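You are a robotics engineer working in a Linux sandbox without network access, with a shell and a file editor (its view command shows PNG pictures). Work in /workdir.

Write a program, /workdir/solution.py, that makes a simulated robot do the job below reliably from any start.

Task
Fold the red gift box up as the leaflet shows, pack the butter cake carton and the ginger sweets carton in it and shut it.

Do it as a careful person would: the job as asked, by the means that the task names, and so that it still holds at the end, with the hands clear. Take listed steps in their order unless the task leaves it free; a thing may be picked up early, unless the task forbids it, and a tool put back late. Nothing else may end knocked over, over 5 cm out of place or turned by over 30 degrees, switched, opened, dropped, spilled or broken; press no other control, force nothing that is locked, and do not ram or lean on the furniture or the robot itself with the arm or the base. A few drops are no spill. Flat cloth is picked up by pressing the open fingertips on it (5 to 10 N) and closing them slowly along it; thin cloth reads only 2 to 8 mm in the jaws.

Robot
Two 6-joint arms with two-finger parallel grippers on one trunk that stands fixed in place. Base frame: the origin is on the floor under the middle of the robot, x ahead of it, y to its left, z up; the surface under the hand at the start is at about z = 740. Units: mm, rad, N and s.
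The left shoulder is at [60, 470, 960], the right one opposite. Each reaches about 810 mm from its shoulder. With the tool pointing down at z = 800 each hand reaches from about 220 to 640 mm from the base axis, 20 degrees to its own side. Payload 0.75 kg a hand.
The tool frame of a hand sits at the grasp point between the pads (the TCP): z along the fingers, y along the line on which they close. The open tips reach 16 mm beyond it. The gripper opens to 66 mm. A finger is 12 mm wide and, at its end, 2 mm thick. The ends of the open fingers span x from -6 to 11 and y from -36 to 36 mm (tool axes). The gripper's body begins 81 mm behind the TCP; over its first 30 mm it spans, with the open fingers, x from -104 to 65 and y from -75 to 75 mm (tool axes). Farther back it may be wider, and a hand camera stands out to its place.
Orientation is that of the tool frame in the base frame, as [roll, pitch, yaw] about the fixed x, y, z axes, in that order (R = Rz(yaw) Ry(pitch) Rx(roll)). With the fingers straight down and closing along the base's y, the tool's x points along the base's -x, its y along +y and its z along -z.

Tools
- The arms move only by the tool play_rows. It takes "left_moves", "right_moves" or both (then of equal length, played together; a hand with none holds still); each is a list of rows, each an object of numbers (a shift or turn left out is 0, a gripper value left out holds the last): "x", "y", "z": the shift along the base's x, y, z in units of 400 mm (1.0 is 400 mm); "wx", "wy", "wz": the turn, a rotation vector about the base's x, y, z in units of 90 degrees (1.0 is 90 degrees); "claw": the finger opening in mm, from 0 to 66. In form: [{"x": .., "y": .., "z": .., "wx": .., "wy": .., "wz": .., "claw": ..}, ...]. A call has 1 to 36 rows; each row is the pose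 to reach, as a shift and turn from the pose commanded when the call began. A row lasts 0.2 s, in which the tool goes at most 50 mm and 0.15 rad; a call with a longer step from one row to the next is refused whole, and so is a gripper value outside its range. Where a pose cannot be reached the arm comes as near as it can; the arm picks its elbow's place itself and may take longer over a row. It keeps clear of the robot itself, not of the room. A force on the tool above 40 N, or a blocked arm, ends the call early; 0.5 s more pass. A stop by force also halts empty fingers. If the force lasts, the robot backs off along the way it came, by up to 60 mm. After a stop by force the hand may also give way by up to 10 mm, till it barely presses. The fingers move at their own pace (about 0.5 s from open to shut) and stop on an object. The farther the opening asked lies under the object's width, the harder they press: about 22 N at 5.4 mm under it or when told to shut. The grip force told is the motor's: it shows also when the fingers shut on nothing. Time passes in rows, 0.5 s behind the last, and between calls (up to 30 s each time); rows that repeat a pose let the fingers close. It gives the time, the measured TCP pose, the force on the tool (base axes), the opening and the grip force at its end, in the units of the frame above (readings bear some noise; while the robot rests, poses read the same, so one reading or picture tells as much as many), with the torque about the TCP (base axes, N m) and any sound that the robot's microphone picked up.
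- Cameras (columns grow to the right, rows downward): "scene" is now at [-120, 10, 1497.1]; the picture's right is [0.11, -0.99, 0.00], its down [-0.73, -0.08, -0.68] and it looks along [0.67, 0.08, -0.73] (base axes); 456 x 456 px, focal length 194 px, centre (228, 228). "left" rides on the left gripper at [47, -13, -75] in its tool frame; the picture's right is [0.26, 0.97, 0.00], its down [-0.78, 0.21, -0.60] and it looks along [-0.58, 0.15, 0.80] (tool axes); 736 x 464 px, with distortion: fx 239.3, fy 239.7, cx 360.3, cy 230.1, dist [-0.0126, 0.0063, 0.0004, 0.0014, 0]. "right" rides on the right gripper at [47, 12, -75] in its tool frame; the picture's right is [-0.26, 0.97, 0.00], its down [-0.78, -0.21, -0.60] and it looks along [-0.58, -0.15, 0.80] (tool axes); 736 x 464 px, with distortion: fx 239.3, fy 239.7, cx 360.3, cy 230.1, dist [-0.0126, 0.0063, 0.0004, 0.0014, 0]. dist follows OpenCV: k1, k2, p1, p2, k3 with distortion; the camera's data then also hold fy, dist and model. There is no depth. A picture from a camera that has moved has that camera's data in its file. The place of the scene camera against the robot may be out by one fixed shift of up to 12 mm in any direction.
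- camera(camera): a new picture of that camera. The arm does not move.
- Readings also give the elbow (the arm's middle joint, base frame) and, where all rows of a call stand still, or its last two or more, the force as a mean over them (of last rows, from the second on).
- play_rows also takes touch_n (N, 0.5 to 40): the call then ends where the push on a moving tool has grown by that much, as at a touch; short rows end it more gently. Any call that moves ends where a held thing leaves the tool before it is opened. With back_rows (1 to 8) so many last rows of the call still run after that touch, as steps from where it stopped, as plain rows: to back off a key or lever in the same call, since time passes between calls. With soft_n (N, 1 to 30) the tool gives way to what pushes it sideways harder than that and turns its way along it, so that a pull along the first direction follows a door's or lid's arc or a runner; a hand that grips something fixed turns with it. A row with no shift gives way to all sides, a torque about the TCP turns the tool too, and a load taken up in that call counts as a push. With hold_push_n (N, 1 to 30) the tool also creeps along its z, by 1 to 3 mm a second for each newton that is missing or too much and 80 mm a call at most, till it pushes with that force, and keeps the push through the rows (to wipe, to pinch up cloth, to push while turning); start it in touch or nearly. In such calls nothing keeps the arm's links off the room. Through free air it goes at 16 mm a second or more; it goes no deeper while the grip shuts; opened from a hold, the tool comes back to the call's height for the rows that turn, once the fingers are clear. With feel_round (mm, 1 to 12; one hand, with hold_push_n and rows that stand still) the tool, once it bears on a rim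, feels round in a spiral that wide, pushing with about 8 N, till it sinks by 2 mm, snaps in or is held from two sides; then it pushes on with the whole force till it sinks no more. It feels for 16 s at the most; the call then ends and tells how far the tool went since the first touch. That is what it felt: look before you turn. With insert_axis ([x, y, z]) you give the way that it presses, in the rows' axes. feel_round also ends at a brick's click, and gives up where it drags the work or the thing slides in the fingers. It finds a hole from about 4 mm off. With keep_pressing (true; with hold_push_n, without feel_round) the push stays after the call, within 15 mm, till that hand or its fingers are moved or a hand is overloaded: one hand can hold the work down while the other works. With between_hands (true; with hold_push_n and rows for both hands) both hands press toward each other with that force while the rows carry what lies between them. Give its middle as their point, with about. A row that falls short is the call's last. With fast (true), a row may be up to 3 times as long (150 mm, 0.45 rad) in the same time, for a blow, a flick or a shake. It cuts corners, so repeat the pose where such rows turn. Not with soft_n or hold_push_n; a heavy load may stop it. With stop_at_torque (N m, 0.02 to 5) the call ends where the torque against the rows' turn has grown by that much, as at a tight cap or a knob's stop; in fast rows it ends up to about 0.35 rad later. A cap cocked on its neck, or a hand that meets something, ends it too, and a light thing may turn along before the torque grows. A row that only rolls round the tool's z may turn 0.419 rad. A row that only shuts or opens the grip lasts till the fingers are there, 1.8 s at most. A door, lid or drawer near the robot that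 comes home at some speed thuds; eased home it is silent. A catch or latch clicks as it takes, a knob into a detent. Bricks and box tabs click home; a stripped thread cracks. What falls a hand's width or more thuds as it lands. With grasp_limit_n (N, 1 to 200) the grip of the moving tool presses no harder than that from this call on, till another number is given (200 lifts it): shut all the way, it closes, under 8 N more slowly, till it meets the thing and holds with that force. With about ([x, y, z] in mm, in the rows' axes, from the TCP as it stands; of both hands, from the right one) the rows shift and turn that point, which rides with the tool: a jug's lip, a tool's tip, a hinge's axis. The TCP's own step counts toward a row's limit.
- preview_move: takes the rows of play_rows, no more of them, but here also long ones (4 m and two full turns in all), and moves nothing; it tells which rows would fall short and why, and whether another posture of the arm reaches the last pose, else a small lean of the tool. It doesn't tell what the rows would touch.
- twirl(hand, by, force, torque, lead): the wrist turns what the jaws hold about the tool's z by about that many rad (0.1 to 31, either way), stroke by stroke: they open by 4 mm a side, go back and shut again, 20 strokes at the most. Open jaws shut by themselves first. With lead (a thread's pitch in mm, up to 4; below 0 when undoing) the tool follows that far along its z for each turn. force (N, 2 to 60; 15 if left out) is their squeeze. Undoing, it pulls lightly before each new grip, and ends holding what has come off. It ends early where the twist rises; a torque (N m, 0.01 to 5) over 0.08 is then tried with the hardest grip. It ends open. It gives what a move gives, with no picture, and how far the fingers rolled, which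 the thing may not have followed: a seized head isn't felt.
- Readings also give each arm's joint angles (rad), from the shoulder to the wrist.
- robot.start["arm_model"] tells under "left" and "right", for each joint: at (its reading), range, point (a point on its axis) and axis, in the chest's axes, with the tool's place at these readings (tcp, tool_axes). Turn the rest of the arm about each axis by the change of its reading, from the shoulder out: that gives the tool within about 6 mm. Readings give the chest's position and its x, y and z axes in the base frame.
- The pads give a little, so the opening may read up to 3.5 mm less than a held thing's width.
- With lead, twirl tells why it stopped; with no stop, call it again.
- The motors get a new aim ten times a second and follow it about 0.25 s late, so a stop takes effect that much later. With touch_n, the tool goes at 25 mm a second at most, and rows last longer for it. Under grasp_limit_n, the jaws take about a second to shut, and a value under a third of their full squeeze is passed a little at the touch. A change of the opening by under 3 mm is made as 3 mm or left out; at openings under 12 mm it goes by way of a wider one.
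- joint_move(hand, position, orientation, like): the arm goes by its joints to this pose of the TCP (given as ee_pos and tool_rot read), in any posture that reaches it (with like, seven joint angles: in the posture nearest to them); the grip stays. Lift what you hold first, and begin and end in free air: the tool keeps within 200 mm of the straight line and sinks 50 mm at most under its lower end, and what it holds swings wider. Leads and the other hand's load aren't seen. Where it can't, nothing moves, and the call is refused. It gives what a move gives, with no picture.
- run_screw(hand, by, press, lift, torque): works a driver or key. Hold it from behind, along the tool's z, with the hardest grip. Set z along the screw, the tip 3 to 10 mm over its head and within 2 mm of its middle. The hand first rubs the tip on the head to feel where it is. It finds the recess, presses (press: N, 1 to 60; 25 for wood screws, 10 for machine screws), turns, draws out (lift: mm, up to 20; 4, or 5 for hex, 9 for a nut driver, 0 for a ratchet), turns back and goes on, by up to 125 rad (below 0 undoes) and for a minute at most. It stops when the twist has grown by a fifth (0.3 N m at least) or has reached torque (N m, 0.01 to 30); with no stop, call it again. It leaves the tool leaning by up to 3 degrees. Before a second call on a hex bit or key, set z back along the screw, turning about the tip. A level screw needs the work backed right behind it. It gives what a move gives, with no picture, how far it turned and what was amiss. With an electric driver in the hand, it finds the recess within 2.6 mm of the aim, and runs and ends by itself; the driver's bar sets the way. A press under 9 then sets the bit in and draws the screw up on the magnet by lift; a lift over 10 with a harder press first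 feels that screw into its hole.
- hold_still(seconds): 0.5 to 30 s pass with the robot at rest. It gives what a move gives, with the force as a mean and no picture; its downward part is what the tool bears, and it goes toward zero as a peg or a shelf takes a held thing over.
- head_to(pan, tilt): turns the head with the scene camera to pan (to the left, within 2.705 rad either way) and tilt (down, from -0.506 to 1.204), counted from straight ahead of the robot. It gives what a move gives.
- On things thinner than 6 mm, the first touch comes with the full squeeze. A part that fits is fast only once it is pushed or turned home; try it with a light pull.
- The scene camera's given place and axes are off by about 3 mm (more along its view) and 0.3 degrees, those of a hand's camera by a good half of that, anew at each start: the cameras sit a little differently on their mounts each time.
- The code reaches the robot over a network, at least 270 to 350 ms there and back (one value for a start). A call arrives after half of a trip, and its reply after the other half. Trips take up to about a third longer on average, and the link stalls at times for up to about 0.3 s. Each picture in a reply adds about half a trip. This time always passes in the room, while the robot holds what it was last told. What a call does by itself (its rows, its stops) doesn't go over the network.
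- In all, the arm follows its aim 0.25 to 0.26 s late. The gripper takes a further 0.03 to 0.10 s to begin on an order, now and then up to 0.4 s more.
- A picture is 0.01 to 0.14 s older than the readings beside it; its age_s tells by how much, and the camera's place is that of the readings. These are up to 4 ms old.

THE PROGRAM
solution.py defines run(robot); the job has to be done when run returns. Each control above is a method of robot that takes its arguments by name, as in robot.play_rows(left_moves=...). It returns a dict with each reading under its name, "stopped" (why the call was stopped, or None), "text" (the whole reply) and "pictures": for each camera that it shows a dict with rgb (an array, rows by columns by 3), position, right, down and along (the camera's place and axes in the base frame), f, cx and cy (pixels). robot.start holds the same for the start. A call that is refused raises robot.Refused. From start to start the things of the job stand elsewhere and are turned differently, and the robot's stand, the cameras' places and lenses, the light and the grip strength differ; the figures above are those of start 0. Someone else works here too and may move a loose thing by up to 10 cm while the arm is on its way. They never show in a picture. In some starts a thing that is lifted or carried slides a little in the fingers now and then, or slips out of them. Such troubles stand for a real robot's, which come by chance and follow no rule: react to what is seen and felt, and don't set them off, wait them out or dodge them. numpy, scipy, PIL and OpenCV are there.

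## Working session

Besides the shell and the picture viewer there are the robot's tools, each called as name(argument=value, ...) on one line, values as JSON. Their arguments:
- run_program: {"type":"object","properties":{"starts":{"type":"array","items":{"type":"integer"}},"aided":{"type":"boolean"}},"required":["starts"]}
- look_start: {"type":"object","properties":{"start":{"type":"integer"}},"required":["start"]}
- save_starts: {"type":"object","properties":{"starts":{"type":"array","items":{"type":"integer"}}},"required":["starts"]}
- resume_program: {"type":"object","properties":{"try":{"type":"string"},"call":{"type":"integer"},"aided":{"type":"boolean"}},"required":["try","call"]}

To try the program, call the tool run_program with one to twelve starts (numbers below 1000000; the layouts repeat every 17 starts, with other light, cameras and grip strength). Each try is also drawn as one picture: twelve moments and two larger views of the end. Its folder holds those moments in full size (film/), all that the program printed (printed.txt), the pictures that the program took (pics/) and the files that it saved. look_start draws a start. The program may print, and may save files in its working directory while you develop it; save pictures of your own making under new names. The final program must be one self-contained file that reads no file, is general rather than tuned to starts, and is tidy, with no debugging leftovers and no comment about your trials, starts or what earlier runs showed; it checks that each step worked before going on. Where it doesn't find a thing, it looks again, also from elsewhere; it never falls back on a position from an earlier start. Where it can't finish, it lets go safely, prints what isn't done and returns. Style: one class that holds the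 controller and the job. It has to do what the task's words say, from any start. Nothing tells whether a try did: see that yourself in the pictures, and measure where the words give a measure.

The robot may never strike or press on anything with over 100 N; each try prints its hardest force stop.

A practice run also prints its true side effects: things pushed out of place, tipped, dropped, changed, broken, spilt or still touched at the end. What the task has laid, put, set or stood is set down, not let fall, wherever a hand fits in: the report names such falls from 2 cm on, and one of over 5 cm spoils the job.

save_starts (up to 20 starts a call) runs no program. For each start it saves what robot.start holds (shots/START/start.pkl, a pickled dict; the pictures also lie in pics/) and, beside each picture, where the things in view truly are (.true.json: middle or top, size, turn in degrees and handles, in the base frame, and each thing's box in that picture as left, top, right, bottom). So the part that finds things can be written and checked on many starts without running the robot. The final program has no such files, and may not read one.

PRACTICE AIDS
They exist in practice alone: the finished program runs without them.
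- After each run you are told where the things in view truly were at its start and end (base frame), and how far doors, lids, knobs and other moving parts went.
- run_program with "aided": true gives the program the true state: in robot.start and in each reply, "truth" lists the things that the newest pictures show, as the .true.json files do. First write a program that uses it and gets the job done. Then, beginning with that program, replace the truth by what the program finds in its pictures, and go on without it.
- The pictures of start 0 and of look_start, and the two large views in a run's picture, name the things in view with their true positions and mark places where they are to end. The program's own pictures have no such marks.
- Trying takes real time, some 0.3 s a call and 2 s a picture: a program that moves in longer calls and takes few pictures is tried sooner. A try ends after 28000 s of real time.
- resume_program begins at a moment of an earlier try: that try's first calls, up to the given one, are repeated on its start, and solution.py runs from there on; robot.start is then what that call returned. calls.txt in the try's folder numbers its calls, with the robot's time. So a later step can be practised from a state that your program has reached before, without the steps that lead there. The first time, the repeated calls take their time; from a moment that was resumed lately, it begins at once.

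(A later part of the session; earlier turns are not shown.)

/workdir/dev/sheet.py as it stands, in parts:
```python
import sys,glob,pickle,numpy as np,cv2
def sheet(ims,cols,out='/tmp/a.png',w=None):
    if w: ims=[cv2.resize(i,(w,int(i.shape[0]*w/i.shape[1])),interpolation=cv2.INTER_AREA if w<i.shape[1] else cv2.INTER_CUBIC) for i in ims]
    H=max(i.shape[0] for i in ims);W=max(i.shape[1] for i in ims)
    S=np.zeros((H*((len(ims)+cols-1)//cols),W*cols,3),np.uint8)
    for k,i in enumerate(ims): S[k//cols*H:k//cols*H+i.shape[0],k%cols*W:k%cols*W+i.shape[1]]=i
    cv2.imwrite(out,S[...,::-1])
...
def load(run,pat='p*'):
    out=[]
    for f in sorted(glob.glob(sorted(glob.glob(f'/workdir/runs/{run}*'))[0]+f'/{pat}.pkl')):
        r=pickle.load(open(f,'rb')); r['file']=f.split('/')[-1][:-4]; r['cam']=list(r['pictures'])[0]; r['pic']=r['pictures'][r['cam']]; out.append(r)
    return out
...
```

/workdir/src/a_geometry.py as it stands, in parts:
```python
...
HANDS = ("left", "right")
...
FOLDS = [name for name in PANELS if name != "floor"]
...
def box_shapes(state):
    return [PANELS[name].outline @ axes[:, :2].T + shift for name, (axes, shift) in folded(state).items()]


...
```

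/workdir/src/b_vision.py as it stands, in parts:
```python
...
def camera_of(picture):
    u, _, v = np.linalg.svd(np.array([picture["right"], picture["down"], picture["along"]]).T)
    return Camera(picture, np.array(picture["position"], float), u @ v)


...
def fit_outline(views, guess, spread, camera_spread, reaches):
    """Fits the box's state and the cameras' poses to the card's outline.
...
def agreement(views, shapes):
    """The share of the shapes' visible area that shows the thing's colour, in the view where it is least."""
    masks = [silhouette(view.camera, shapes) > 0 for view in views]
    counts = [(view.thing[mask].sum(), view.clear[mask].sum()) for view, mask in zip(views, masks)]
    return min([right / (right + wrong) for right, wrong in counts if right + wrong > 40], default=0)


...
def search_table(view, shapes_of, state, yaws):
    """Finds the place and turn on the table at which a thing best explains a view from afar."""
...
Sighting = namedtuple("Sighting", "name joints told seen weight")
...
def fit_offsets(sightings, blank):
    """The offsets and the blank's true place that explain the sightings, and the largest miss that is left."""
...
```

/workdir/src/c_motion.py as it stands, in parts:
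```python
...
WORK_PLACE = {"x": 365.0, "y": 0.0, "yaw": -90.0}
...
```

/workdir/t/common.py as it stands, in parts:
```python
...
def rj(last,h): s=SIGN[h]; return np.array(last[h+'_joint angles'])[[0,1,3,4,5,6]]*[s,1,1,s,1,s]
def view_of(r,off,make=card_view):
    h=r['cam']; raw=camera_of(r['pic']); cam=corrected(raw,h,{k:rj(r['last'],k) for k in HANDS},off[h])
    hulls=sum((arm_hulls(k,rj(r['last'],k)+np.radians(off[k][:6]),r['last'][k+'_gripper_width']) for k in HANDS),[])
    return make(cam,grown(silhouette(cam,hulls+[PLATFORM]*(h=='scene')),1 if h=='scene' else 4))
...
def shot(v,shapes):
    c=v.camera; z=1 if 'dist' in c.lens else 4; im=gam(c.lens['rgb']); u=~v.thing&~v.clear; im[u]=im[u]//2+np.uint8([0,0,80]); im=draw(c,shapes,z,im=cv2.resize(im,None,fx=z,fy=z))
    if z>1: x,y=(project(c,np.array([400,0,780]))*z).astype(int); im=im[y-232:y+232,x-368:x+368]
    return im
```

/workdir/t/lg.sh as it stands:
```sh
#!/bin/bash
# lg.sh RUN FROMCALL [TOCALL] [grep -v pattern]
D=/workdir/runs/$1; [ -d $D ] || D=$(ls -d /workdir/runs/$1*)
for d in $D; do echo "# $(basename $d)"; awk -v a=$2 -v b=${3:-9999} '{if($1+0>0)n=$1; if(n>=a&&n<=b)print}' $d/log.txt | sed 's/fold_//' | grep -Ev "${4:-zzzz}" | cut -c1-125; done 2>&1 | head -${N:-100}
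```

```bash
cd /workdir && cat src/a_geometry.py
```

```text
"""Folds the red gift box, packs the two cartons in it and shuts it.

Lengths are in mm, forces in N, fold and hand angles in degrees, joint angles in rad.
Box frame: origin on the table under the middle of the box's floor, x to the box's right,
y toward the lid, z up. Moves are written for the left hand and mirrored for the right.
"""
import re
from collections import namedtuple
from contextlib import suppress
from functools import lru_cache, partial

import cv2
import numpy as np
from scipy.optimize import least_squares
from scipy.spatial.transform import Rotation

TABLE = 740.0
HANDS = ("left", "right")
OTHER = {"left": "right", "right": "left"}
SIGN = {"left": -1, "right": 1}
UP = np.array([0.0, 0.0, 1.0])
NOTHING = np.zeros(3)


# ---------------------------------------------------------------- rotations

def cos_sin(degrees):
    return np.cos(np.radians(degrees)), np.sin(np.radians(degrees))


def rot_x(degrees):
    c, s = cos_sin(degrees)
    return np.array([[1, 0, 0], [0, c, -s], [0, s, c]])


def rot_y(degrees):
    c, s = cos_sin(degrees)
    return np.array([[c, 0, s], [0, 1, 0], [-s, 0, c]])


def rot_z(degrees):
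    c, s = cos_sin(degrees)
    return np.array([[c, -s, 0], [s, c, 0], [0, 0, 1]])


def to_vector(matrix):
    return Rotation.from_matrix(matrix).as_rotvec()


def to_matrix(vector):
    return Rotation.from_rotvec(vector).as_matrix()


def aim(heading, tilt, roll=0):
    """Tool axes with the fingers leant from straight down toward a heading; at roll 0 the camera is underneath."""
    return rot_z(heading) @ rot_y(180 - tilt) @ rot_z(roll)


def corners(xs, ys, zs):
    return np.array([(x, y, z) for x in xs for y in ys for z in zs], float)


def blend(table, at):
    """Interpolates the rows of a table by its first column."""
    table = np.array(table, float)
    return [np.interp(at, table[:, 0], column) for column in table.T[1:]]


# ---------------------------------------------------------------- the arms

PLATFORM = corners((0, 173), (-600, 600), (760, 833))
SHOULDER = {"left": np.array([60.0, 470.0, 960.0]), "right": np.array([60.0, -470.0, 960.0])}
UPPER_ARM = np.array([59.55, 0.0, 300.0])
FOREARM = 300.0
WRIST_TO_TCP = 199.74
JOINT_MIN = np.radians([-175, -104, 20, -175, -105, -175])
JOINT_MAX = np.radians([175, 70, 178, 175, 126, 175])
STIFFNESS = np.array([90, 180, 270, 90, 70, 25.0])  # N m per rad
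DEAD_BAND = np.radians([0.19, 1.04, 0.48, 0.22, 0.22, 0.24])  # friction leaves a joint this short of its command
DROOP = np.radians([0, 1.15, -0.24, 0, -0.04, 0])
DROOP_PER_NM = np.radians([0, 0, 0.2, 0.43, 0.38, 0.2])


def chain(hand, joints):
    """Points and axes of the six joints, the TCP and the tool axes."""
    links = (NOTHING, UPPER_ARM, FOREARM * UP, NOTHING, NOTHING, WRIST_TO_TCP * UP)
    point, frame, points, axes = SHOULDER[hand], np.eye(3), [], []
    for angle, about, link in zip(np.degrees(joints), (2, 1, 1, 2, 1, 2), links):
        points.append(point)
        axes.append(frame[:, about])
        frame = frame @ (rot_z if about == 2 else rot_y)(angle)
        point = point + frame @ link
    return np.array(points), np.array(axes), point, frame


def forward(hand, joints):
    return chain(hand, joints)[2:]


def postures(hand, tcp, axes):
    """The two sets of joint angles that reach a tool pose."""
    wrist = tcp - axes[:, 2] * WRIST_TO_TCP - SHOULDER[hand]
    upper, crank = np.linalg.norm(UPPER_ARM), np.arctan2(UPPER_ARM[0], UPPER_ARM[2])
    elbow = np.arccos(np.clip((wrist @ wrist - upper ** 2 - FOREARM ** 2) / (2 * upper * FOREARM), -1, 1))
    swing = np.arctan2(wrist[1], wrist[0])
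    lift = (np.arctan2(np.hypot(*wrist[:2]), wrist[2])
            - np.arctan2(FOREARM * np.sin(elbow), upper + FOREARM * np.cos(elbow)))
    rest = (rot_z(np.degrees(swing)) @ rot_y(np.degrees(lift + elbow))).T @ axes
    bend = np.arccos(np.clip(rest[2, 2], -1, 1))
    return [np.array([swing, lift - crank, elbow + crank, np.arctan2(s * rest[1, 2], s * rest[0, 2]),
                      s * bend, np.arctan2(s * rest[2, 1], -s * rest[2, 0])]) for s in (1, -1)]


def nearest_posture(hand, tcp, axes, joints):
    options = [q + np.round((joints - q) / (2 * np.pi)) * 2 * np.pi for q in postures(hand, tcp, axes)]
    return min(options, key=lambda q: np.abs(q - joints).sum())


def joint_margin(joints):
    return min((joints - JOINT_MIN).min(), (JOINT_MAX - joints).min())


def weight_torque(hand, joints):
    points, axes, _, frame = chain(hand, joints)
    masses = ((0.8, (points[1] + 2 * points[2]) / 3, 1), (0.7, (points[2] + points[3]) / 2, 2),
              (0.85, points[3] + frame @ [-15, 0, 85], 5))
    return sum(-9.81e-3 * kg * np.cross(axes, centre - points)[:, 2] * (np.arange(6) <= last)
               for kg, centre, last in masses)


# ---------------------------------------------------------------- the hands

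TIP = np.array([2.5, 0.0, 15.0])

# A hand's goal in the base frame: the tool point `pivot` lies at `point` and pushes with `force`.
Pose = namedtuple("Pose", "point axes claw pivot force")


def hand_pose(frame, hand, point, axes, claw=0, finger=0, force=NOTHING, reach=None):
    """A goal for a fingertip (0: between them) from the left hand's version in a frame on the table."""
    mirror = np.array([1, -SIGN[hand], 1])
    turn = rot_z(frame["yaw"]) * [-SIGN[hand], 1, 1]
    pivot = TIP + [0, finger * (claw if reach is None else reach) / 2, 0]
    return Pose(turn @ point + [frame["x"], frame["y"], TABLE], turn @ axes * mirror, claw, pivot * mirror,
                turn @ force)


def tcp_of(pose):
    return pose.point - pose.axes @ pose.pivot


def finger_section(claw, finger, depth, count=2):
    """Points across a finger (+1 or -1 on the tool's y) at some depth behind its tip."""
    low, high, pad, back = blend([(0, -2.5, 8.5, 0, 1), (48, -23, 20, 3, 21), (68, -31, 24, 3, 26),
                                  (90, -35, 25, 3, 26)], depth)
    return corners(np.linspace(low, high, count), finger * (claw / 2 + np.linspace(pad, back, count)),
                   [TIP[2] - depth])


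@lru_cache(maxsize=None)
def finger_points(claw, finger):
    """Points of one finger (or of both, with finger 0), counted from the fingertip."""
    sections = [finger_section(claw, f, depth, 5) for f in (1, -1) if finger in (0, f) for depth in range(0, 91, 3)]
    return np.vstack(sections) - TIP - [0, finger * claw / 2, 0]


def arm_hulls(hand, joints, claw):
    """Convex point sets that enclose the hand and the forearm."""
    points, axes, tcp, frame = chain(hand, joints)
    parts = [finger_points(round(claw), f) + TIP + [0, f * claw / 2, 0] for f in (1, -1)]
    parts += [corners((-35, 25), (-75, 75), (-100, -75)), corners((-35, 30), (-32, 32), (-230, -100)),
              corners((25, 66), (-28, 28), (-100, -68)), corners((-110, -35), (-21, 21), (-140, -95))]
    across = corners((-35, 35), (-35, 35), [0]) @ [axes[2], np.cross(axes[2], axes[3]), NOTHING]
    return [part @ frame.T + tcp for part in parts] + [np.vstack([points[2] + across, points[3] + across])]


# ---------------------------------------------------------------- the box

HALF_CARD = 1.5
LID_HINGE, TUCK_HINGE, INNER_HINGE = 119.6, 229.6, 163.1

# A panel of the flat blank; its hinge lies `offset` from the middle along `outward`.
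Panel = namedtuple("Panel", "parent outward offset outline")


def blank_panels():
    def across(parent, side, offset, half):
        return Panel(parent, np.array([0, side, 0]), offset, np.array(half + [(-x, y) for x, y in half[::-1]]))

    panels = {
        "floor": across(None, 0, 0, [(93.3, -56.5), (93.3, 56.5)]),
        "front": across("floor", -1, 56.5, [(4, -109.3), (9, -113.2), (11, -119.5), (90, -119.5), (90, -56.5)]),
        "back": across("floor", 1, 56.5, [(90, 56.5), (90, LID_HINGE)]),
        "lid": across("back", 1, LID_HINGE, [(82, LID_HINGE), (82, TUCK_HINGE)]),
        "tuck": across("lid", 1, TUCK_HINGE, [(76.8, TUCK_HINGE), (76.8, 267.4), (70.4, 278), (59.4, 283.6)]),
    }
    ear = [(90, 58), (137, 58), (141.8, 63), (141.8, 101), (117, 115), (90, 116.8)]
    wing = [(82, 122.5), (90, 123.3), (100.3, 127.1), (114.5, 138.7), (126.1, 153.7), (135, 167.8), (135, 202.3),
            (82, 221)]
    for side in HANDS:
        for name, parent, outline in (
                ("front ear", "front", [(x, -y) for x, y in ear[::-1]]),
                ("back ear", "back", ear),
                ("outer", "floor", [(93.3, -57.5), (156.3, -57.5), (156.3, 57.5), (93.3, 57.5)]),
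                ("top", f"{side} outer", [(156.3, -53.4), (INNER_HINGE, -53.4), (INNER_HINGE, 53.4), (156.3, 53.4)]),
                ("inner", f"{side} top", [(INNER_HINGE, -53.4), (223.4, -50.5), (223.4, 50.5), (INNER_HINGE, 53.4)]),
                ("wing", "lid", wing)):
            sign = SIGN[side]
            mirrored = np.array([(sign * x, y) for x, y in outline][::sign])
            panels[f"{side} {name}"] = Panel(parent, np.array([sign, 0, 0]), outline[0][0], mirrored)
    return panels


PANELS = blank_panels()
WALLS = ("front", "back")
FOLDS = [name for name in PANELS if name != "floor"]


def folded(state):
    """Each panel's (axes, shift) from the flat blank; in the base frame if the state has x, y and yaw."""
    origin = [state["x"], state["y"], TABLE] if "x" in state else NOTHING
    places = {"floor": (rot_z(state.get("yaw", 0)), origin + HALF_CARD * UP)}
    for name in FOLDS:
        panel, angle = PANELS[name], state.get(name, 0)
        turn = rot_x(angle * panel.outward[1]) if panel.outward[1] else rot_y(-angle * panel.outward[0])
        axes, shift = places[panel.parent]
        hinge = panel.outward * panel.offset
        places[name] = axes @ turn, shift + axes @ (hinge - turn @ hinge)
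    return places


def outside(name, folds, x, y):
    """Where a point on the outer face of the flat blank lies after folding."""
    axes, shift = folded(folds)[name]
    return axes @ [x, y, -HALF_CARD] + shift


def against(name, folds, x, y, tool, claw=0, finger=0, gap=0):
    """The fingertip's place near (x, y) at which the finger just meets a panel's outer face, and the way it pushes."""
    axes, shift = folded(folds)[name]
    points = finger_points(round(claw), finger) @ tool.T @ axes + [x, y, 0]
    outline = cv2.convexHull(PANELS[name].outline.astype(np.float32))[:, 0]
    edges, spokes = np.roll(outline, -1, 0) - outline, points[:, None, :2] - outline
    over = (edges[:, 0] * spokes[..., 1] >= edges[:, 1] * spokes[..., 0]).all(1)
    return axes @ [x, y, -HALF_CARD - points[over, 2].max() - gap] + shift, axes[:, 2]


def box_shapes(state):
    return [PANELS[name].outline @ axes[:, :2].T + shift for name, (axes, shift) in folded(state).items()]


def rim_samples():
    """Points along all panel edges: the panel's number, the flat place and the flat outward normal."""
    samples = []
    for number, panel in enumerate(PANELS.values()):
        for a, b in zip(panel.outline, np.roll(panel.outline, -1, 0)):
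            length = np.linalg.norm(b - a)
            along, count = (b - a) / length, int((length - 4) / 4)
            samples += [(number, [*(a + along * (2 + (length - 4) * (i + 0.5) / count)), 0], [along[1], -along[0], 0])
                        for i in range(count)]
    return [np.array(column) for column in zip(*samples)]


RIM_PANEL, RIM_POINT, RIM_NORMAL = rim_samples()


def rim(state):
    """The edge samples' places and their panels' axes."""
    axes, shifts = (np.array(column)[RIM_PANEL] for column in zip(*folded(state).values()))
    return np.einsum("nij,nj->ni", axes, RIM_POINT) + shifts, axes
```

```bash
cd /workdir && cat src/b_vision.py
```

```text
# ---------------------------------------------------------------- pictures

Camera = namedtuple("Camera", "lens position axes")

# What a picture says about a thing: its colour's strength, where it is, and where it surely is not.
View = namedtuple("View", "camera tint thing clear")


def camera_of(picture):
    u, _, v = np.linalg.svd(np.array([picture["right"], picture["down"], picture["along"]]).T)
    return Camera(picture, np.array(picture["position"], float), u @ v)


def nudged(camera, change):
    return Camera(camera.lens, camera.position + change[:3], to_matrix(np.radians(change[3:])) @ camera.axes)


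def difference(camera, other):
    return np.r_[camera.position - other.position, np.degrees(to_vector(camera.axes @ other.axes.T))]


def depth_of(camera, points):
    return (points - camera.position) @ camera.axes[:, 2]


def project(camera, points):
    lens, local = camera.lens, (points - camera.position) @ camera.axes
    x, y = (local[..., i] / np.maximum(local[..., 2], 2) for i in (0, 1))
    if "dist" in lens:
        k1, k2, p1, p2, k3 = lens["dist"]
        r = np.minimum(x * x + y * y, 5)
        gain = 1 + r * (k1 + r * (k2 + r * k3)) + 2 * np.clip(p1 * y + p2 * x, -0.02, 0.02)
        x, y = x * gain + p2 * r, y * gain + p1 * r
    return np.stack([lens["cx"] + lens["f"] * x, lens["cy"] + lens.get("fy", lens["f"]) * y], -1) - 0.5


def silhouette(camera, shapes, shrink=1):
    """Mask of convex point sets as a camera sees them."""
    height, width = camera.lens["rgb"].shape[:2]
    mask = np.zeros((height // shrink, width // shrink), np.uint8)
    points = np.vstack(shapes)
    pixels = np.round(((project(camera, points) + 0.5) / shrink - 0.5) * 16).astype(np.int32)
    cuts = np.cumsum([len(shape) for shape in shapes])[:-1]
    for shape, ahead in zip(np.split(pixels, cuts), np.split(depth_of(camera, points) > 8, cuts)):
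        if ahead.sum() > 2:
            cv2.fillConvexPoly(mask, cv2.convexHull(shape[ahead]), 1, shift=4)
    return mask


def grown(mask, pixels):
    return cv2.dilate(mask.astype(np.uint8), cv2.getStructuringElement(cv2.MORPH_ELLIPSE, (2 * pixels + 1,) * 2)) > 0


def sample(image, pixels, how=cv2.INTER_NEAREST):
    pixels = pixels.astype(np.float32)
    return cv2.remap(image.astype(np.float32), pixels[..., 0], pixels[..., 1], how)


def balanced(rgb):
    """The picture's channels, scaled so that the wooden table top reads 1 in each."""
    image = rgb.astype(np.float32)
    r, g, b = image.transpose(2, 0, 1)
    wood = (g > 60) & (r > 1.02 * g) & (r < 1.5 * g) & (b > 0.55 * g) & (b < 0.88 * g) & (r < 253)
    level = np.median(image[wood], 0) if wood.sum() > 500 else np.array([190, 160, 120], np.float32)
    return (image / level).transpose(2, 0, 1)


def card_view(camera, hidden):
    r, g, b = balanced(camera.lens["rgb"])
    redness = (r - g) / (r + g + 0.12)
    card = (redness > 0.24) & ~hidden
    return View(camera, r - g, card, (redness < 0.14) & (g > 0.22) & ~hidden)


def misfit(views, shapes_of, shrink):
    """A cost of a state: the area where its shapes cover clear ground, less that where they cover the thing."""
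    scores = []
    for view in views:
        scale = shrink if "dist" in view.camera.lens else 1
        score = view.clear.astype(np.float32) - view.thing
        size = (score.shape[1] // scale, score.shape[0] // scale)
        scores.append((view.camera, scale, cv2.resize(score, size, interpolation=cv2.INTER_AREA)))

    def cost(state):
        shapes = shapes_of(state)
        return sum(score[silhouette(camera, shapes, scale) > 0].sum() for camera, scale, score in scores)
    return cost


def descend(cost, state, steps):
    """Lowers a cost by trying steps of one value of the state after another."""
    best = cost(state)
    for scale in (1, 1, 0.5, 0.5, 0.25, 0.25):
        for key, step in steps.items():
            for trial in [{**state, key: state[key] + n * step * scale} for n in (-1, 1, -2, 2, -3, 3)]:
                value = cost(trial) if key not in PANELS or -30 <= trial[key] <= 135 else np.inf
                if value < best - 3:
                    best, state = value, trial
    return state


def edge_offsets(view, pixels, normals, reach):
    """How far along each normal the card's edge lies in the picture, and whether one was found."""
    steps = np.arange(-reach - 3, reach + 3.1, 0.5)
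    line = pixels[:, None] + normals[:, None] * steps[:, None]
    card, clear = sample(view.thing, line) > 0, sample(view.clear, line) > 0
    tint = sample(view.tint, line, cv2.INTER_LINEAR)
    crossing = card[:, :-12] & card[:, 2:-10] & clear[:, 10:-2] & clear[:, 12:]
    fall = np.where(crossing, tint[:, 4:-8] - tint[:, 8:-4], -1) / (1 + (steps[6:-6] / (reach + 3)) ** 2)
    best, rows = fall.argmax(1), np.arange(len(pixels))
    profile = tint[rows[:, None], best[:, None] + np.arange(13)]
    inner, outer = profile[:, :2].mean(1, keepdims=True), profile[:, -2:].mean(1, keepdims=True)
    covered = np.clip((profile - outer) / np.maximum(inner - outer, 1e-3), -0.2, 1.2)
    return steps[best + 6] + (covered.sum(1) - 6.5) * 0.5, fall[rows, best] > 0


def edge_equations(view, camera, state, reach):
    """The outline samples found in a view: their numbers, places, pixel gradients and pixel misses."""
    points, axes = rim(state)
    facing = np.sign(((camera.position - points) * axes[..., 2]).sum(1))
    points = points + HALF_CARD * facing[:, None] * axes[..., 2]
    outward = np.einsum("nij,nj->ni", axes, RIM_NORMAL)
    pixels = project(camera, points)
    slopes = np.stack([project(camera, points + step) - pixels for step in 0.1 * np.eye(3)], -1) / 0.1
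    tangents = np.einsum("nij,nj->ni", slopes, np.cross(axes[..., 2], outward))
    normals = tangents[:, ::-1] * [1, -1] / (np.linalg.norm(tangents, axis=1, keepdims=True) + 1e-9)
    normals *= np.sign(np.einsum("ni,nij,nj->n", normals, slopes, outward))[:, None]
    covered = sample(silhouette(camera, box_shapes(state)), pixels[:, None] + normals[:, None] * [[2.5], [4], [-2.5]])
    offsets, found = edge_offsets(view, pixels, normals, reach)
    used = np.flatnonzero(found & (covered == [0, 0, 1]).all(1) & (depth_of(camera, points) > 30))
    return used, points[used], np.einsum("ni,nij->nj", normals, slopes)[used], offsets[used]


def fit_outline(views, guess, spread, camera_spread, reaches):
    """Fits the box's state and the cameras' poses to the card's outline.

    Returns the state, the cameras, and the information matrix of the fitted values and then the poses.
    """
    keys, state, cameras = list(spread), dict(guess), [view.camera for view in views]
    weight = 1 / np.r_[list(spread.values()), np.tile(np.repeat(camera_spread, 3), len(views))] ** 2
    for reach in reaches:
        moved = np.concatenate([[state[key] - guess[key] for key in keys]]
                               + [difference(camera, view.camera) for camera, view in zip(cameras, views)])
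        information, pull = np.diag(weight), -weight * moved
        origin = rim(state)[0]
        motions = [(rim({**state, key: state[key] + 0.1})[0] - origin) / 0.1 for key in keys]
        for number, (view, camera) in enumerate(zip(views, cameras)):
            span = reach if "dist" in camera.lens else max(2, reach // 3)
            used, points, gradients, misses = edge_equations(view, camera, state, span)
            rows, first = np.zeros((len(used), len(weight))), len(keys) + 6 * number
            for column, motion in enumerate(motions):
                rows[:, column] = (gradients * motion[used]).sum(1)
            rows[:, first:first + 6] = -np.c_[gradients, np.radians(np.cross(points - camera.position, gradients))]
            noise = 0.4 ** 2 + 0.5 ** 2 * (gradients ** 2).sum(1)
            trust = 0.25 / noise / (1 + misses ** 2 / (2 * noise + (span / 4) ** 2)) ** 2
            information += rows.T @ (rows * trust[:, None])
            pull += rows.T @ (trust * misses)
        change = np.linalg.solve(information, pull)
        state.update({key: state[key] + step for key, step in zip(keys, change)})
        cameras = [nudged(camera, step) for camera, step in zip(cameras, change[len(keys):].reshape(-1, 6))]
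    return state, cameras, information


def agreement(views, shapes):
    """The share of the shapes' visible area that shows the thing's colour, in the view where it is least."""
    masks = [silhouette(view.camera, shapes) > 0 for view in views]
    counts = [(view.thing[mask].sum(), view.clear[mask].sum()) for view, mask in zip(views, masks)]
    return min([right / (right + wrong) for right, wrong in counts if right + wrong > 40], default=0)


def fit_box(views, guesses, folds):
    """The box's place and some of its folds, and how well the views agree; a later guess has to be clearly better."""
    cost, state = misfit(views, box_shapes, 2), None
    for guess in guesses:
        elsewhere = search_table(views[0], box_shapes, guess, guess["yaw"] + np.arange(-48, 49, 8))
        trial = descend(cost, min(guess, elsewhere, key=cost), {"x": 5, "y": 5, "yaw": 2, **dict.fromkeys(folds, 12)})
        if state is None or cost(trial) < cost(state) - 45:
            state = trial
    spread = {"x": 8, "y": 8, "yaw": 4, **{name: 10 if name in folds else 3 for name in FOLDS}}
    state, cameras, _ = fit_outline(views, state, spread, (0.5, 0.1), (12, 8, 6, 4, 3))
    fit = agreement([view._replace(camera=camera) for view, camera in zip(views, cameras)], box_shapes(state))
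    return {key: state[key] for key in ("x", "y", "yaw", *folds)}, fit


CARTON_WIDTH = 48
CARTONS = {"butter cake": (110, CARTON_WIDTH, 20), "ginger sweets": (85, CARTON_WIDTH, 18)}


def carton_shapes(carton):
    length, width, height = CARTONS[carton["name"]]
    block = corners((-length / 2, length / 2), (-width / 2, width / 2), (0, height))
    return [block @ rot_z(carton["yaw"]).T + [carton["x"], carton["y"], TABLE + carton["z"]]]


def carton_tint(name, rgb):
    """Near 1 on the butter cake carton's yellow or the ginger sweets carton's pink, near 0 on wood and labels."""
    r, g, b = balanced(cv2.GaussianBlur(rgb, (3, 3), 0.6)) + 0.1
    if name == "butter cake":
        return np.clip((1 - b / g) / 0.6, 0, 1)
    return np.clip((1 - g / np.minimum(r, b)) / 0.25, 0, 1)


def fit_carton(name, camera, hidden, level=0, least=0.45):
    """Finds a carton at some height over the table by the coloured rim round its label; None if it isn't seen."""
    length, width, height = CARTONS[name]
    cell, top = 1.5, TABLE + level + height
    half = int(1.3 * (camera.position[2] - top) / cell)
    steps = np.arange(-half, half + 1) * cell
    plane = np.stack(np.meshgrid(camera.position[0] + steps, camera.position[1] + steps, [top]), -1)[:, :, 0]
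    tint = sample(carton_tint(name, camera.lens["rgb"]) * ~hidden, project(camera, plane), cv2.INTER_LINEAR)
    best, found = least, None
    for yaw in range(0, 180, 2):
        turn = cv2.getRotationMatrix2D((half, half), yaw, 1)
        turned = cv2.warpAffine(tint, turn, tint.shape)
        bands = [cv2.blur(turned, (int(length / cell) - 9 | 1, 3)), cv2.blur(turned, (3, int(width / cell) - 9 | 1))]
        sides = [np.roll(band, sign * round((size / 2 - 2.8) / cell), axis)
                 - np.roll(band, sign * round((size / 2 - 9) / cell), axis)
                 for axis, (band, size) in enumerate(zip(bands, (width, length))) for sign in (1, -1)]
        weakest = np.min([cv2.dilate(side, None) for side in sides], 0)
        _, score, _, (column, row) = cv2.minMaxLoc(sum(sides) / 4 + weakest)
        if score > best:
            x, y = camera.position[:2] + [steps[column], steps[row]] @ turn[:, :2]
            best, found = score, {"name": name, "x": x, "y": y, "z": level, "yaw": yaw}
    return found


# A map of the table top from above.
CELL = 4
GROUND = np.stack(np.meshgrid(np.arange(120, 840, CELL), np.arange(-700, 700, CELL), [TABLE], indexing="ij"), -1)[:, :, 0]


def ground_mask(shapes):
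    mask = np.zeros(GROUND.shape[:2], np.uint8)
    for shape in shapes:
        cells = (shape[:, 1::-1] - GROUND[0, 0, 1::-1]) / CELL
        cv2.fillConvexPoly(mask, cv2.convexHull(np.round(cells * 16).astype(np.int32)), 1, shift=4)
    return mask > 0


def bare_table(camera, hidden):
    """Map of where the wooden table top is seen."""
    r, g, b = balanced(cv2.blur(camera.lens["rgb"], (5, 5))) + 0.05
    wood = (np.abs(r / g - 1.03) < 0.15) & (np.abs(b / g - 0.94) < 0.24) & (g > 0.3) & ~hidden
    return sample(wood, project(camera, GROUND)) > 0


def search_table(view, shapes_of, state, yaws):
    """Finds the place and turn on the table at which a thing best explains a view from afar."""
    pixels, eye = project(view.camera, GROUND), view.camera.position
    score = sample(view.thing, pixels) - sample(view.clear, pixels)
    anchor = np.array(GROUND.shape[:2]) // 2
    middle, found = GROUND[tuple(anchor)], []
    for yaw in yaws:
        shapes = shapes_of({**state, "x": middle[0], "y": middle[1], "yaw": yaw})
        stamp = ground_mask([eye + (s - eye) * (TABLE - eye[2]) / (s[:, 2:] - eye[2]) for s in shapes])
        match = cv2.filter2D(score, -1, stamp.astype(np.float32), anchor=(int(anchor[1]), int(anchor[0])),
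                             borderType=cv2.BORDER_CONSTANT)
        x, y, _ = GROUND[np.unravel_index(match.argmax(), match.shape)]
        found.append((match.max(), x, y, yaw))
    return {**state, **dict(zip(("x", "y", "yaw"), max(found)[1:]))}


# ---------------------------------------------------------------- calibration

# How far off the readings may be: an arm's six joints, then its camera's shift and turn; the scene camera's alone.
ARM_SPREAD = np.repeat([2, 2, 1.8, 0.17], 3)
SCENE_SPREAD = np.repeat([8, 0.4], 3)

# A camera's pose as the robot tells it and as the flat blank shows it.
Sighting = namedtuple("Sighting", "name joints told seen weight")


def corrected(camera, name, joints, offsets):
    """A camera's true pose, given the offsets of its arm's joints and of its mount."""
    if name not in HANDS:
        return nudged(camera, offsets)
    tcp, axes = forward(name, joints[name])
    mount = nudged(Camera(camera.lens, (camera.position - tcp) @ axes, axes.T @ camera.axes), offsets[6:])
    tcp, axes = forward(name, joints[name] + np.radians(offsets[:6]))
    return Camera(camera.lens, tcp + axes @ mount.position, axes @ mount.axes)


def fit_offsets(sightings, blank):
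    """The offsets and the blank's true place that explain the sightings, and the largest miss that is left."""
    spread = np.r_[ARM_SPREAD, ARM_SPREAD, SCENE_SPREAD, 30, 30, 5]
    middle = np.array([blank["x"], blank["y"], TABLE])

    def offsets_of(values):
        return dict(zip((*HANDS, "scene"), np.split(values, [12, 24, 30])))

    def misses(values):
        offsets, shift, turn = offsets_of(values), np.r_[values[30:32], 0], rot_z(values[32])
        return np.concatenate([values / spread] + [
            s.weight @ difference(corrected(s.told, s.name, s.joints, offsets[s.name]),
                                  Camera(None, turn @ (s.seen.position - middle) + middle + shift, turn @ s.seen.axes))
            for s in sightings])

    fit = least_squares(misses, np.zeros(len(spread)), x_scale=spread, loss="soft_l1", f_scale=2, ftol=1e-4)
    place = {key: blank[key] + change for key, change in zip(("x", "y", "yaw"), fit.x[30:])}
    return offsets_of(fit.x), place, np.abs(fit.fun).max()
```

```bash
cd /workdir && for d in runs/075*; do echo "# $d"; grep -E "LOOK|==|cal" $d/log.txt | cut -c1-170 | awk '/lock the left/{c++; if(c>1)next}1' ; done | head -150
```

```text
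# runs/075_start10
116 == FAIL RuntimeError('the views of the flat box do not agree') @calibrate/calibrate measure the hands against the flat box 176 x=341 yaw=-59
232 == FAIL RuntimeError('the views of the flat box do not agree') @calibrate/calibrate measure the hands against the flat box 350 x=341 yaw=-59
cal [-0.5  5.1  0.5]
348 == measure the hands against the flat box 523 x=341 yaw=-59
354 == get the butter cake carton out of the way 533 x=341 yaw=-59 [382,403,750],-149,0
377 == get the ginger sweets carton out of the way 569 x=341 yaw=-59 [346,-330,749],-2,0
415 == lay the flat box square 640 x=293 yaw=-89
459 == fold the back wall up 731 B=70 lbe=4 x=335 yaw=-111
505 == fold the front wall up 818 F=75 B=64 lfe=4 lbe=3 x=392 y=-5 yaw=-89
526 == fold the left front ear in 858 F=75 B=64 lbe=3 x=392 y=-5 yaw=-89
544 == fold the left back ear in 891 F=74 B=70 lbe=86 x=368 y=-8 yaw=-90
566 == fold the right back ear in 934 F=74 B=71 lbe=86 rbe=84 x=368 y=-9 yaw=-90
586 == fold the right front ear in 972 F=75 B=66 lbe=86 rbe=84 x=390 y=-7 yaw=-90
609 == fold the right outer wall up 1015 F=75 B=64 lbe=86 rbe=84 ro=42 ri=27 x=367 yaw=-90
636 == fold the left outer wall up 1066 F=75 B=64 lbe=86 lo=42 li=26 rbe=84 ro=42 ri=27 x=367 yaw=-90
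644 == FAIL RuntimeError('the front and back walls lean out') @roll_side_in/require lock the left inner wall 1082 F=85 B=86 lbe=86 lo=42 li=26 rfe=93 rbe=86 ro=42 ri=27 r
# runs/075_start12
cal [-3.1  1.   0.8]
40 == measure the hands against the flat box 63 x=302 y=42 yaw=-99
46 == get the butter cake carton out of the way 73 x=302 y=42 yaw=-99 [320,367,750],47,0
69 == get the ginger sweets carton out of the way 109 x=302 y=42 yaw=-99 [351,-327,749],-1,0
106 == lay the flat box square 171 x=297 yaw=-92
150 == fold the back wall up 262 B=71 lbe=4 x=337 y=3 yaw=-113
196 == fold the front wall up 351 F=75 B=58 lfe=4 lbe=4 x=400 yaw=-87
217 == fold the left front ear in 392 F=75 B=58 lbe=4 x=401 yaw=-87
235 LOOK off {'lbe': 11}
235 == fold the left back ear in 426 F=74 B=71 x=371 y=-5 yaw=-88
257 == fold the right back ear in 468 F=74 B=71 rbe=85 x=372 y=-6 yaw=-88
277 == fold the right front ear in 506 F=75 B=67 rbe=84 x=390 y=-3 yaw=-89
300 == fold the right outer wall up 549 F=75 B=65 rbe=85 ro=43 ri=27 x=370 yaw=-88
327 == fold the left outer wall up 601 F=75 B=65 lo=42 li=26 rbe=85 ro=43 ri=27 x=370 y=3 yaw=-88
335 == FAIL RuntimeError('the front and back walls lean out') @roll_side_in/require lock the left inner wall 617 F=83 B=87 L=-4 lo=42 li=26 rfe=94 ro=43 ri=27 rw=-3 x=369
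# runs/075_start16
cal [ 1.4  3.6 -0.1]
41 == measure the hands against the flat box 63 x=428 y=-146 yaw=-126
65 == get the butter cake carton out of the way 101 x=428 y=-146 yaw=-126 [445,323,750],0,0
71 == get the ginger sweets carton out of the way 110 x=428 y=-146 yaw=-126 [487,-438,749],-63,0
114 == lay the flat box square 192 x=296 yaw=-91
158 == fold the back wall up 279 B=70 lbe=4 x=339 yaw=-109
204 == fold the front wall up 368 F=74 B=64 lfe=4 lbe=4 x=395 yaw=-87
225 == fold the left front ear in 407 F=75 B=64 lbe=4 x=395 yaw=-87
243 == fold the left back ear in 441 F=74 B=71 lbe=86 x=368 y=-8 yaw=-88
265 == fold the right back ear in 483 F=74 B=71 lbe=86 rbe=84 x=369 y=-8 yaw=-88
285 == fold the right front ear in 520 F=75 B=67 lfe=86 lbe=86 rbe=84 x=387 y=-7 yaw=-89
308 == fold the right outer wall up 563 F=74 B=64 lfe=86 lbe=86 rbe=84 ro=41 ri=28 x=366 y=4 yaw=-88
335 == fold the left outer wall up 615 F=74 B=64 lbe=86 lo=41 li=26 rbe=84 ro=41 ri=28 x=366 y=4 yaw=-88
343 == FAIL RuntimeError('the front and back walls lean out') @roll_side_in/require lock the left inner wall 630 F=87 B=85 lbe=86 lo=41 li=26 rbe=85 ro=41 ri=28 x=366 y=3
# runs/075_start2
cal [-1.4  0.4  0.3]
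40 == measure the hands against the flat box 65 x=328 y=-98 yaw=-78
63 == get the butter cake carton out of the way 104 x=328 y=-98 yaw=-78 [383,325,750],180,0
86 == get the ginger sweets carton out of the way 140 x=328 y=-98 yaw=-78 [349,-386,749],-2,0
109 LOOK off {'F': -19, 'x': -3}
115 LOOK off {'F': -18}
121 LOOK off {'F': -17}
127 LOOK off {'F': -17}
136 == lay the flat box square 239 x=295 yaw=-89
180 == fold the back wall up 335 B=71 lbe=4 x=334 y=5 yaw=-112
226 == fold the front wall up 430 F=75 B=61 lfe=4 lbe=3 x=395 yaw=-88
247 == fold the left front ear in 471 F=75 B=61 lbe=3 x=395 yaw=-88
265 == fold the left back ear in 506 F=75 B=71 x=370 y=-4 yaw=-89
287 == fold the right back ear in 550 F=75 B=71 rbe=84 x=370 y=-4 yaw=-90
307 == fold the right front ear in 590 F=75 B=66 lfe=86 rbe=84 x=392 y=-4 yaw=-90
330 == fold the right outer wall up 635 F=75 B=64 lfe=86 rbe=84 ro=42 ri=25 x=369 y=7 yaw=-89
362 == fold the left outer wall up 696 F=75 B=64 lo=42 li=24 rfe=87 rbe=84 ro=41 ri=25 x=365 yaw=-89
370 == FAIL RuntimeError('the front and back walls lean out') @roll_side_in/require lock the left inner wall 712 F=86 B=84 lo=42 li=24 rbe=87 ro=41 ri=25 x=365 yaw=-89
# runs/075_start3
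cal [-3.3 -3.6 -0.6]
41 == measure the hands against the flat box 65 x=325 y=187 yaw=-97
64 == get the butter cake carton out of the way 102 x=325 y=187 yaw=-97 [436,462,750],1,0
87 == get the ginger sweets carton out of the way 138 x=325 y=187 yaw=-97 [365,-322,749],0,0
124 == lay the flat box square 208 x=294 y=3 yaw=-90
128 LOOK off {'y': 3}
168 == fold the back wall up 303 B=70 lbe=4 x=340 y=7 yaw=-110
214 == fold the front wall up 394 F=75 B=63 lfe=4 lbe=4 x=396 y=4 yaw=-88
235 == fold the left front ear in 436 F=75 B=63 lbe=4 x=396 y=5 yaw=-88
253 == fold the left back ear in 471 F=74 B=71 x=372 yaw=-89
275 == fold the right back ear in 514 F=74 B=71 rbe=83 x=372 yaw=-89
295 == fold the right front ear in 552 F=75 B=66 rbe=83 x=393 yaw=-89
318 == fold the right outer wall up 597 F=75 B=64 rbe=83 ro=42 ri=26 x=371 y=9 yaw=-89
345 == fold the left outer wall up 650 F=75 B=64 lo=43 li=27 rbe=83 ro=42 ri=26 x=371 y=10 yaw=-89
353 == FAIL RuntimeError('the front and back walls lean out') @roll_side_in/require lock the left inner wall 666 F=87 L=-6 lo=43 li=27 rbe=84 ro=38 ri=25 rw=-3 x=371 y=9 
# runs/075_start4
cal [-2.3  0.6  0.2]
40 == measure the hands against the flat box 62 x=332 y=-28 yaw=-121
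63 == get the butter cake carton out of the way 97 x=332 y=-28 yaw=-121 [429,324,750],-1,0
86 == get the ginger sweets carton out of the way 132 x=332 y=-28 yaw=-121 [434,-327,749],179,0
109 LOOK off {'F': -17}
115 LOOK off {'F': -17}
124 == lay the flat box square 204 x=294 y=-3 yaw=-90
168 == fold the back wall up 295 B=70 lbe=4 x=336 y=4 yaw=-111
214 == fold the front wall up 383 F=74 B=61 lfe=4 lbe=3 x=394 yaw=-88
235 == fold the left front ear in 423 F=74 B=61 lbe=3 x=394 yaw=-88
253 == fold the left back ear in 456 F=74 B=70 x=370 y=-7 yaw=-89
275 == fold the right back ear in 498 F=74 B=70 rbe=84 x=369 y=-7 yaw=-90
295 == fold the right front ear in 535 F=75 B=66 lfe=87 rbe=84 x=392 y=-4 yaw=-90
318 == fold the right outer wall up 578 F=74 B=64 lfe=87 rbe=84 ro=33 ri=38 x=368 y=7 yaw=-89
350 == fold the left outer wall up 636 F=74 B=63 lo=42 li=27 rbe=84 ro=32 ri=37 x=367 yaw=-89
358 == FAIL RuntimeError('the front and back walls lean out') @roll_side_in/require lock the left inner wall 652 F=86 L=-10 lo=42 li=27 rbe=86 ro=32 ri=37 rw=-3 x=367 yaw
```

```bash
cd /workdir && t/lg.sh 075_start4 296 360; t/lg.sh 075_start3 345 356
```

```text
# 075_start4
296 slide L -64,1,4 e-4,6,1 F10,13,10 c0 | B=64 x=370 y=9
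297 hold L -63,-8,14 e-3,-3,-7 F2,2,-7 c0 | x=367
300 pin L -54,1,4 e1,1,1 F-6,-6,28 c0 | y=7
304 flick R -231,-2,11 e2,-2,-1 F0,1,4 c66 | 
305 flick R -223,-1,2 e0,-1,2 F-17,-12,12 c66 | 
306 flick R -196,0,53 e-1,0,0 F-20,-11,14 c66 | rt=2 ri=55
307 flick R -221,1,77 e-1,1,-1 F8,9,-4 c66 | ri=25
308 flick R -221,0,117 e-2,0,-1 F-2,0,-6 c66 | 
313 raise_side R -232,-27,10 e-1,-2,1 F-4,-7,6 c66 | 
314 raise_side R -86,-26,83 e1,-1,1 F-6,-7,7 c66 | ro=72 rt=13 ri=75
315 raise_side R -219,-25,80 e1,0,2 F3,8,-8 c66 | ro=33 rt=1 ri=38
318 == fold the right outer wall up 578 F=74 B=64 lfe=87 rbe=84 ro=33 ri=38 x=368 y=7 yaw=-89
328 slide R -55,-2,5 e4,0,2 F14,8,13 c0 | y=-1
329 hold R -61,-2,18 e-2,0,-3 F11,8,-6 c0 | rfe=88
336 flick L -232,-2,12 e0,-2,0 F1,2,4 c66 | 
337 flick L -222,-2,1 e1,-2,1 F-15,-8,8 c66 | 
338 flick L -191,-1,51 e3,-1,-2 F-13,-7,6 c66 | lt=7 li=56
339 flick L -220,2,76 e0,2,-2 F10,7,-4 c66 | lt=0 li=25
340 flick L -219,2,118 e0,2,0 F-1,0,-6 c66 | 
345 raise_side L -232,-25,8 e0,0,-1 F-4,-6,5 c66 | 
346 raise_side L -85,-26,83 e2,-1,1 F-6,-6,7 c66 | lfe=90 lbe=90 lo=90 lt=6 li=36
347 raise_side L -218,-26,80 e2,-1,2 F5,8,-7 c66 | lo=42 lt=1 li=27
348 rest TRAVEL left lbe=88
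350 == fold the left outer wall up 636 F=74 B=63 lo=42 li=27 rbe=84 ro=32 ri=37 x=367 yaw=-89
357 press_ears R -89,7,73 e2,-1,0 F2,2,4 c66 | 
358 press_ears R -89,1,53 e2,1,4 F3,3,24 c19 | F=86 B=91 L=-10 rfe=91 rbe=86 rw=-3
358 == FAIL RuntimeError('the front and back walls lean out') @roll_side_in/require lock the left inner wall 652 F=86 L=-10 l
359 let_go R -111,-5,143 e-1,1,-3 F0,-1,-6 c29 | F=75 B=70 L=-1 rfe=89 rbe=84 rw=-2
# 075_start3
345 == fold the left outer wall up 650 F=75 B=64 lo=43 li=27 rbe=83 ro=42 ri=26 x=371 y=10 yaw=-89
352 press_ears R -90,5,71 e1,-2,-2 F2,3,4 c66 | 
353 press_ears R -90,2,52 e1,2,3 F4,6,22 c19 | F=87 B=89 L=-6 rfe=92 ro=38 rw=-3
353 == FAIL RuntimeError('the front and back walls lean out') @roll_side_in/require lock the left inner wall 666 F=87 L=-6 lo
354 let_go R -111,-4,141 e0,0,-3 F0,-2,-7 c29 | F=75 B=71 L=-1 rfe=90 rw=-1
```

```bash
cd /workdir && cat t/common.py; ls runs/075_start10 | head -40; ls t
```

```text
import sys,glob,pickle,json,time,os
sys.path.insert(0,'/workdir/dev')
exec(open('/workdir/src/a_geometry.py').read()+open('/workdir/src/b_vision.py').read()+open('/workdir/src/c_motion.py').read())
from sheet import sheet,gam,load
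np.set_printoptions(suppress=True,linewidth=200,precision=1)
def key_of(n):
    n=n.replace('red gift box ','')
    for a,b in((' wall top',' top'),(' wall',''),(' flap',''),('lid wing','wing')): n=n.replace(a,b)
    return n
def true_state(truth,state=None):
    s=dict(state or dict.fromkeys(FOLDS,0))
    for t in truth:
        if t['name']=='red gift box': s.update(x=t['centre'][0],y=t['centre'][1],yaw=t['yaw'])
        elif 'now' in t: s[key_of(t['name'])]=t['now']
    return s
def draw(camera,shapes,zoom=1,color=(0,255,255),im=None):
    if im is None: im=cv2.resize(gam(camera.lens['rgb']),None,fx=zoom,fy=zoom,interpolation=cv2.INTER_CUBIC)
    for s in shapes:
        if depth_of(camera,s).min()>5:
            p=np.round(((project(camera,s)+.5)*zoom-.5)*16).astype(np.int32)
            cv2.polylines(im,[cv2.convexHull(p)],True,color,1,cv2.LINE_AA,4)
    return im
def rj(last,h): s=SIGN[h]; return np.array(last[h+'_joint angles'])[[0,1,3,4,5,6]]*[s,1,1,s,1,s]
def view_of(r,off,make=card_view):
    h=r['cam']; raw=camera_of(r['pic']); cam=corrected(raw,h,{k:rj(r['last'],k) for k in HANDS},off[h])
    hulls=sum((arm_hulls(k,rj(r['last'],k)+np.radians(off[k][:6]),r['last'][k+'_gripper_width']) for k in HANDS),[])
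    return make(cam,grown(silhouette(cam,hulls+[PLATFORM]*(h=='scene')),1 if h=='scene' else 4))
import zlib
def st(run,n): return pickle.loads(zlib.decompress(open(sorted(glob.glob(f'/workdir/runs/{run}*'))[0]+f'/s{n:03d}.st','rb').read()))
def looks(run,pat='p*'):
    G=[]
    for r in load(run,pat):
        if not r['offsets']['left'].any(): continue
        r['n']=int(r['file'][1:4])
        if G and G[-1][-1]['n']==r['n']-1 and r['cam']!='scene': G[-1].append(r)
        else: G.append([r])
    return G
def short(k): return k[0].upper() if ' ' not in k and k in PANELS else k if ' ' not in k else ''.join(w[0] for w in k.split())
def shot(v,shapes):
    c=v.camera; z=1 if 'dist' in c.lens else 4; im=gam(c.lens['rgb']); u=~v.thing&~v.clear; im[u]=im[u]//2+np.uint8([0,0,80]); im=draw(c,shapes,z,im=cv2.resize(im,None,fx=z,fy=z))
    if z>1: x,y=(project(c,np.array([400,0,780]))*z).astype(int); im=im[y-232:y+232,x-368:x+368]
    return im
calls.txt
film
film.png
l380.pkl
l386.pkl
l389.pkl
l394.pkl
l400.pkl
l406.pkl
l413.pkl
l418.pkl
l422.pkl
l431.pkl
l457.pkl
l462.pkl
l468.pkl
l471.pkl
l480.pkl
l503.pkl
l508.pkl
l512.pkl
l525.pkl
l529.pkl
l532.pkl
l543.pkl
l550.pkl
l554.pkl
l565.pkl
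l569.pkl
l572.pkl
l585.pkl
l589.pkl
l592.pkl
l601.pkl
l608.pkl
l615.pkl
l619.pkl
l628.pkl
l635.pkl
l641.pkl
c1.py
c2.py
c3.py
c4.py
c5.py
common.py
devtail.py
e1.py
ed.py
f1.py
f2.py
f3.py
f4.py
f5.py
f6.py
f7.py
fake.py
l1.py
l2.py
lg.sh
mk.sh
rd.py
sum.sh
t1.py
t2.py
t3.py
t4.py
t5.py
v.py
x1.py
x2.py
x3.py
x4.py
```

```bash
cd /workdir && cat dev/sheet.py | head -40; cat > t/k1.py <<'E'
from common import *
R=[r for r in load(sys.argv[1],'p*') if not r['offsets']['left'].any()]
zero={"left": np.zeros(12), "right": np.zeros(12), "scene": np.zeros(6)}
box={**dict.fromkeys(FOLDS, 0.0), **WORK_PLACE}
for k in range(0,len(R),15):
    G=R[k:k+15]
    if len(G)<15: break
    v=view_of(G[0],zero)
    guess=search_table(v,box_shapes,box,range(-270,90,6))
    blank=fit_outline([v],guess,{"x":20,"y":20,"yaw":10},(0.1,0.01),(12,9,6,6))[0]
    S=[];A=[];ims=[]
    for r in G[1:]:
        v=view_of(r,zero)
        _,(seen,),inf=fit_outline([v],blank,{},(20,3),(36,24,16,10,6,4,3,3))
        a=agreement([v._replace(camera=seen)],box_shapes(blank)); A.append(round(a*100))
        ims.append(shot(v._replace(camera=seen),box_shapes(blank)))
        if a>=.93:
            noise=np.linalg.inv(inf)+np.diag(np.repeat([0.3,0.05],3))**2
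            S.append(Sighting(r['cam'],{h:rj(r['last'],h) for h in HANDS},camera_of(seen.lens),seen,np.linalg.cholesky(np.linalg.inv(noise)).T))
    off,place,miss=fit_offsets(S,blank)
    print(G[0]['file'],A,len(S),round(miss,1),off['left'][:6],off['right'][:6])
    if k==0: cv2.imwrite('/tmp/a.png',cv2.resize(np.vstack([np.hstack(ims[1+3*i:4+3*i]) for i in range(4)]),None,fx=.7,fy=.7,interpolation=cv2.INTER_AREA)[...,::-1])
E
cd t && python3 k1.py 075_start10
```

```text
import sys,glob,pickle,numpy as np,cv2
def sheet(ims,cols,out='/tmp/a.png',w=None):
    if w: ims=[cv2.resize(i,(w,int(i.shape[0]*w/i.shape[1])),interpolation=cv2.INTER_AREA if w<i.shape[1] else cv2.INTER_CUBIC) for i in ims]
    H=max(i.shape[0] for i in ims);W=max(i.shape[1] for i in ims)
    S=np.zeros((H*((len(ims)+cols-1)//cols),W*cols,3),np.uint8)
    for k,i in enumerate(ims): S[k//cols*H:k//cols*H+i.shape[0],k%cols*W:k%cols*W+i.shape[1]]=i
    cv2.imwrite(out,S[...,::-1])
def gam(i,g=0.65): return (255*(i/255.)**g).astype(np.uint8)
def load(run,pat='p*'):
    out=[]
    for f in sorted(glob.glob(sorted(glob.glob(f'/workdir/runs/{run}*'))[0]+f'/{pat}.pkl')):
        r=pickle.load(open(f,'rb')); r['file']=f.split('/')[-1][:-4]; r['cam']=list(r['pictures'])[0]; r['pic']=r['pictures'][r['cam']]; out.append(r)
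    return out
if __name__=='__main__':
    ims=[]
    for r in load(sys.argv[1],sys.argv[2]):
        i=gam(r['pic']['rgb'])
        if r['cam']=='scene':
            p=r['pic']; v=np.array([370,0,780])-p['position']; z=v@p['along']; u=int(p['cx']+p['f']*(v@p['right'])/z); w=int(p['cy']+p['f']*(v@p['down'])/z); a=int(p['f']*300/z); b=int(a*464/736)
            i=cv2.resize(i[max(0,w-b):w+b,max(0,u-a):u+a],(736,464),interpolation=cv2.INTER_CUBIC)
        i=i.copy(); cv2.putText(i,r['file'],(5,28),0,1,(255,255,0),2); ims.append(i)
    sheet(ims,int(sys.argv[3]),w=int(sys.argv[4]))
p004_scene [97, 100, 100, 98, 99, 100, 99, 98, 99, 100, 99, 99, 96, 97] 14 8.9 [-0.9  0.3  0.   4.   0.4  1.3] [-0.3  0.3 -0.8  2.8  0.1 -0.9]
p042_scene [97, 100, 100, 97, 99, 100, 99, 98, 99, 100, 99, 99, 97, 97] 14 12.1 [-0.9  0.3  0.   4.   0.4  1.3] [-0.3  0.3 -0.8  2.8  0.1 -0.9]
p080_scene [97, 100, 100, 97, 99, 100, 99, 98, 99, 100, 99, 99, 98, 97] 14 10.7 [-0.9  0.3  0.   4.   0.4  1.3] [-0.3  0.2 -0.7  2.8  0.  -1. ]
p120_scene [97, 100, 100, 97, 99, 100, 99, 98, 99, 100, 99, 99, 96, 97] 14 10.9 [-0.9  0.3  0.   4.   0.4  1.3] [-0.3  0.3 -0.8  2.8  0.1 -0.9]
p158_scene [97, 100, 100, 97, 99, 100, 99, 98, 99, 100, 99, 99, 97, 97] 14 8.8 [-0.9  0.2  0.1  4.   0.4  1.4] [-0.3  0.3 -0.8  2.7  0.1 -0.9]
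p196_scene [97, 100, 100, 97, 99, 100, 99, 98, 99, 100, 99, 99, 99, 97] 14 11.8 [-1.   0.3  0.   4.   0.4  1.3] [-0.3  0.2 -0.7  2.7  0.  -1. ]
p236_scene [97, 100, 100, 97, 98, 100, 99, 98, 99, 100, 99, 99, 98, 97] 14 11.3 [-0.9  0.3  0.   4.   0.4  1.3] [-0.3  0.3 -0.8  2.7  0.1 -0.9]
p274_scene [97, 100, 100, 97, 99, 100, 99, 98, 99, 100, 99, 99, 97, 97] 14 10.8 [-0.9  0.3  0.1  4.   0.4  1.3] [-0.3  0.3 -0.8  2.7  0.1 -0.9]
p312_scene [97, 100, 100, 97, 99, 100, 99, 98, 99, 100, 99, 99, 97, 97] 14 7.9 [-0.9  0.2  0.1  4.   0.4  1.4] [-0.3  0.3 -0.8  2.8  0.1 -0.9]
```

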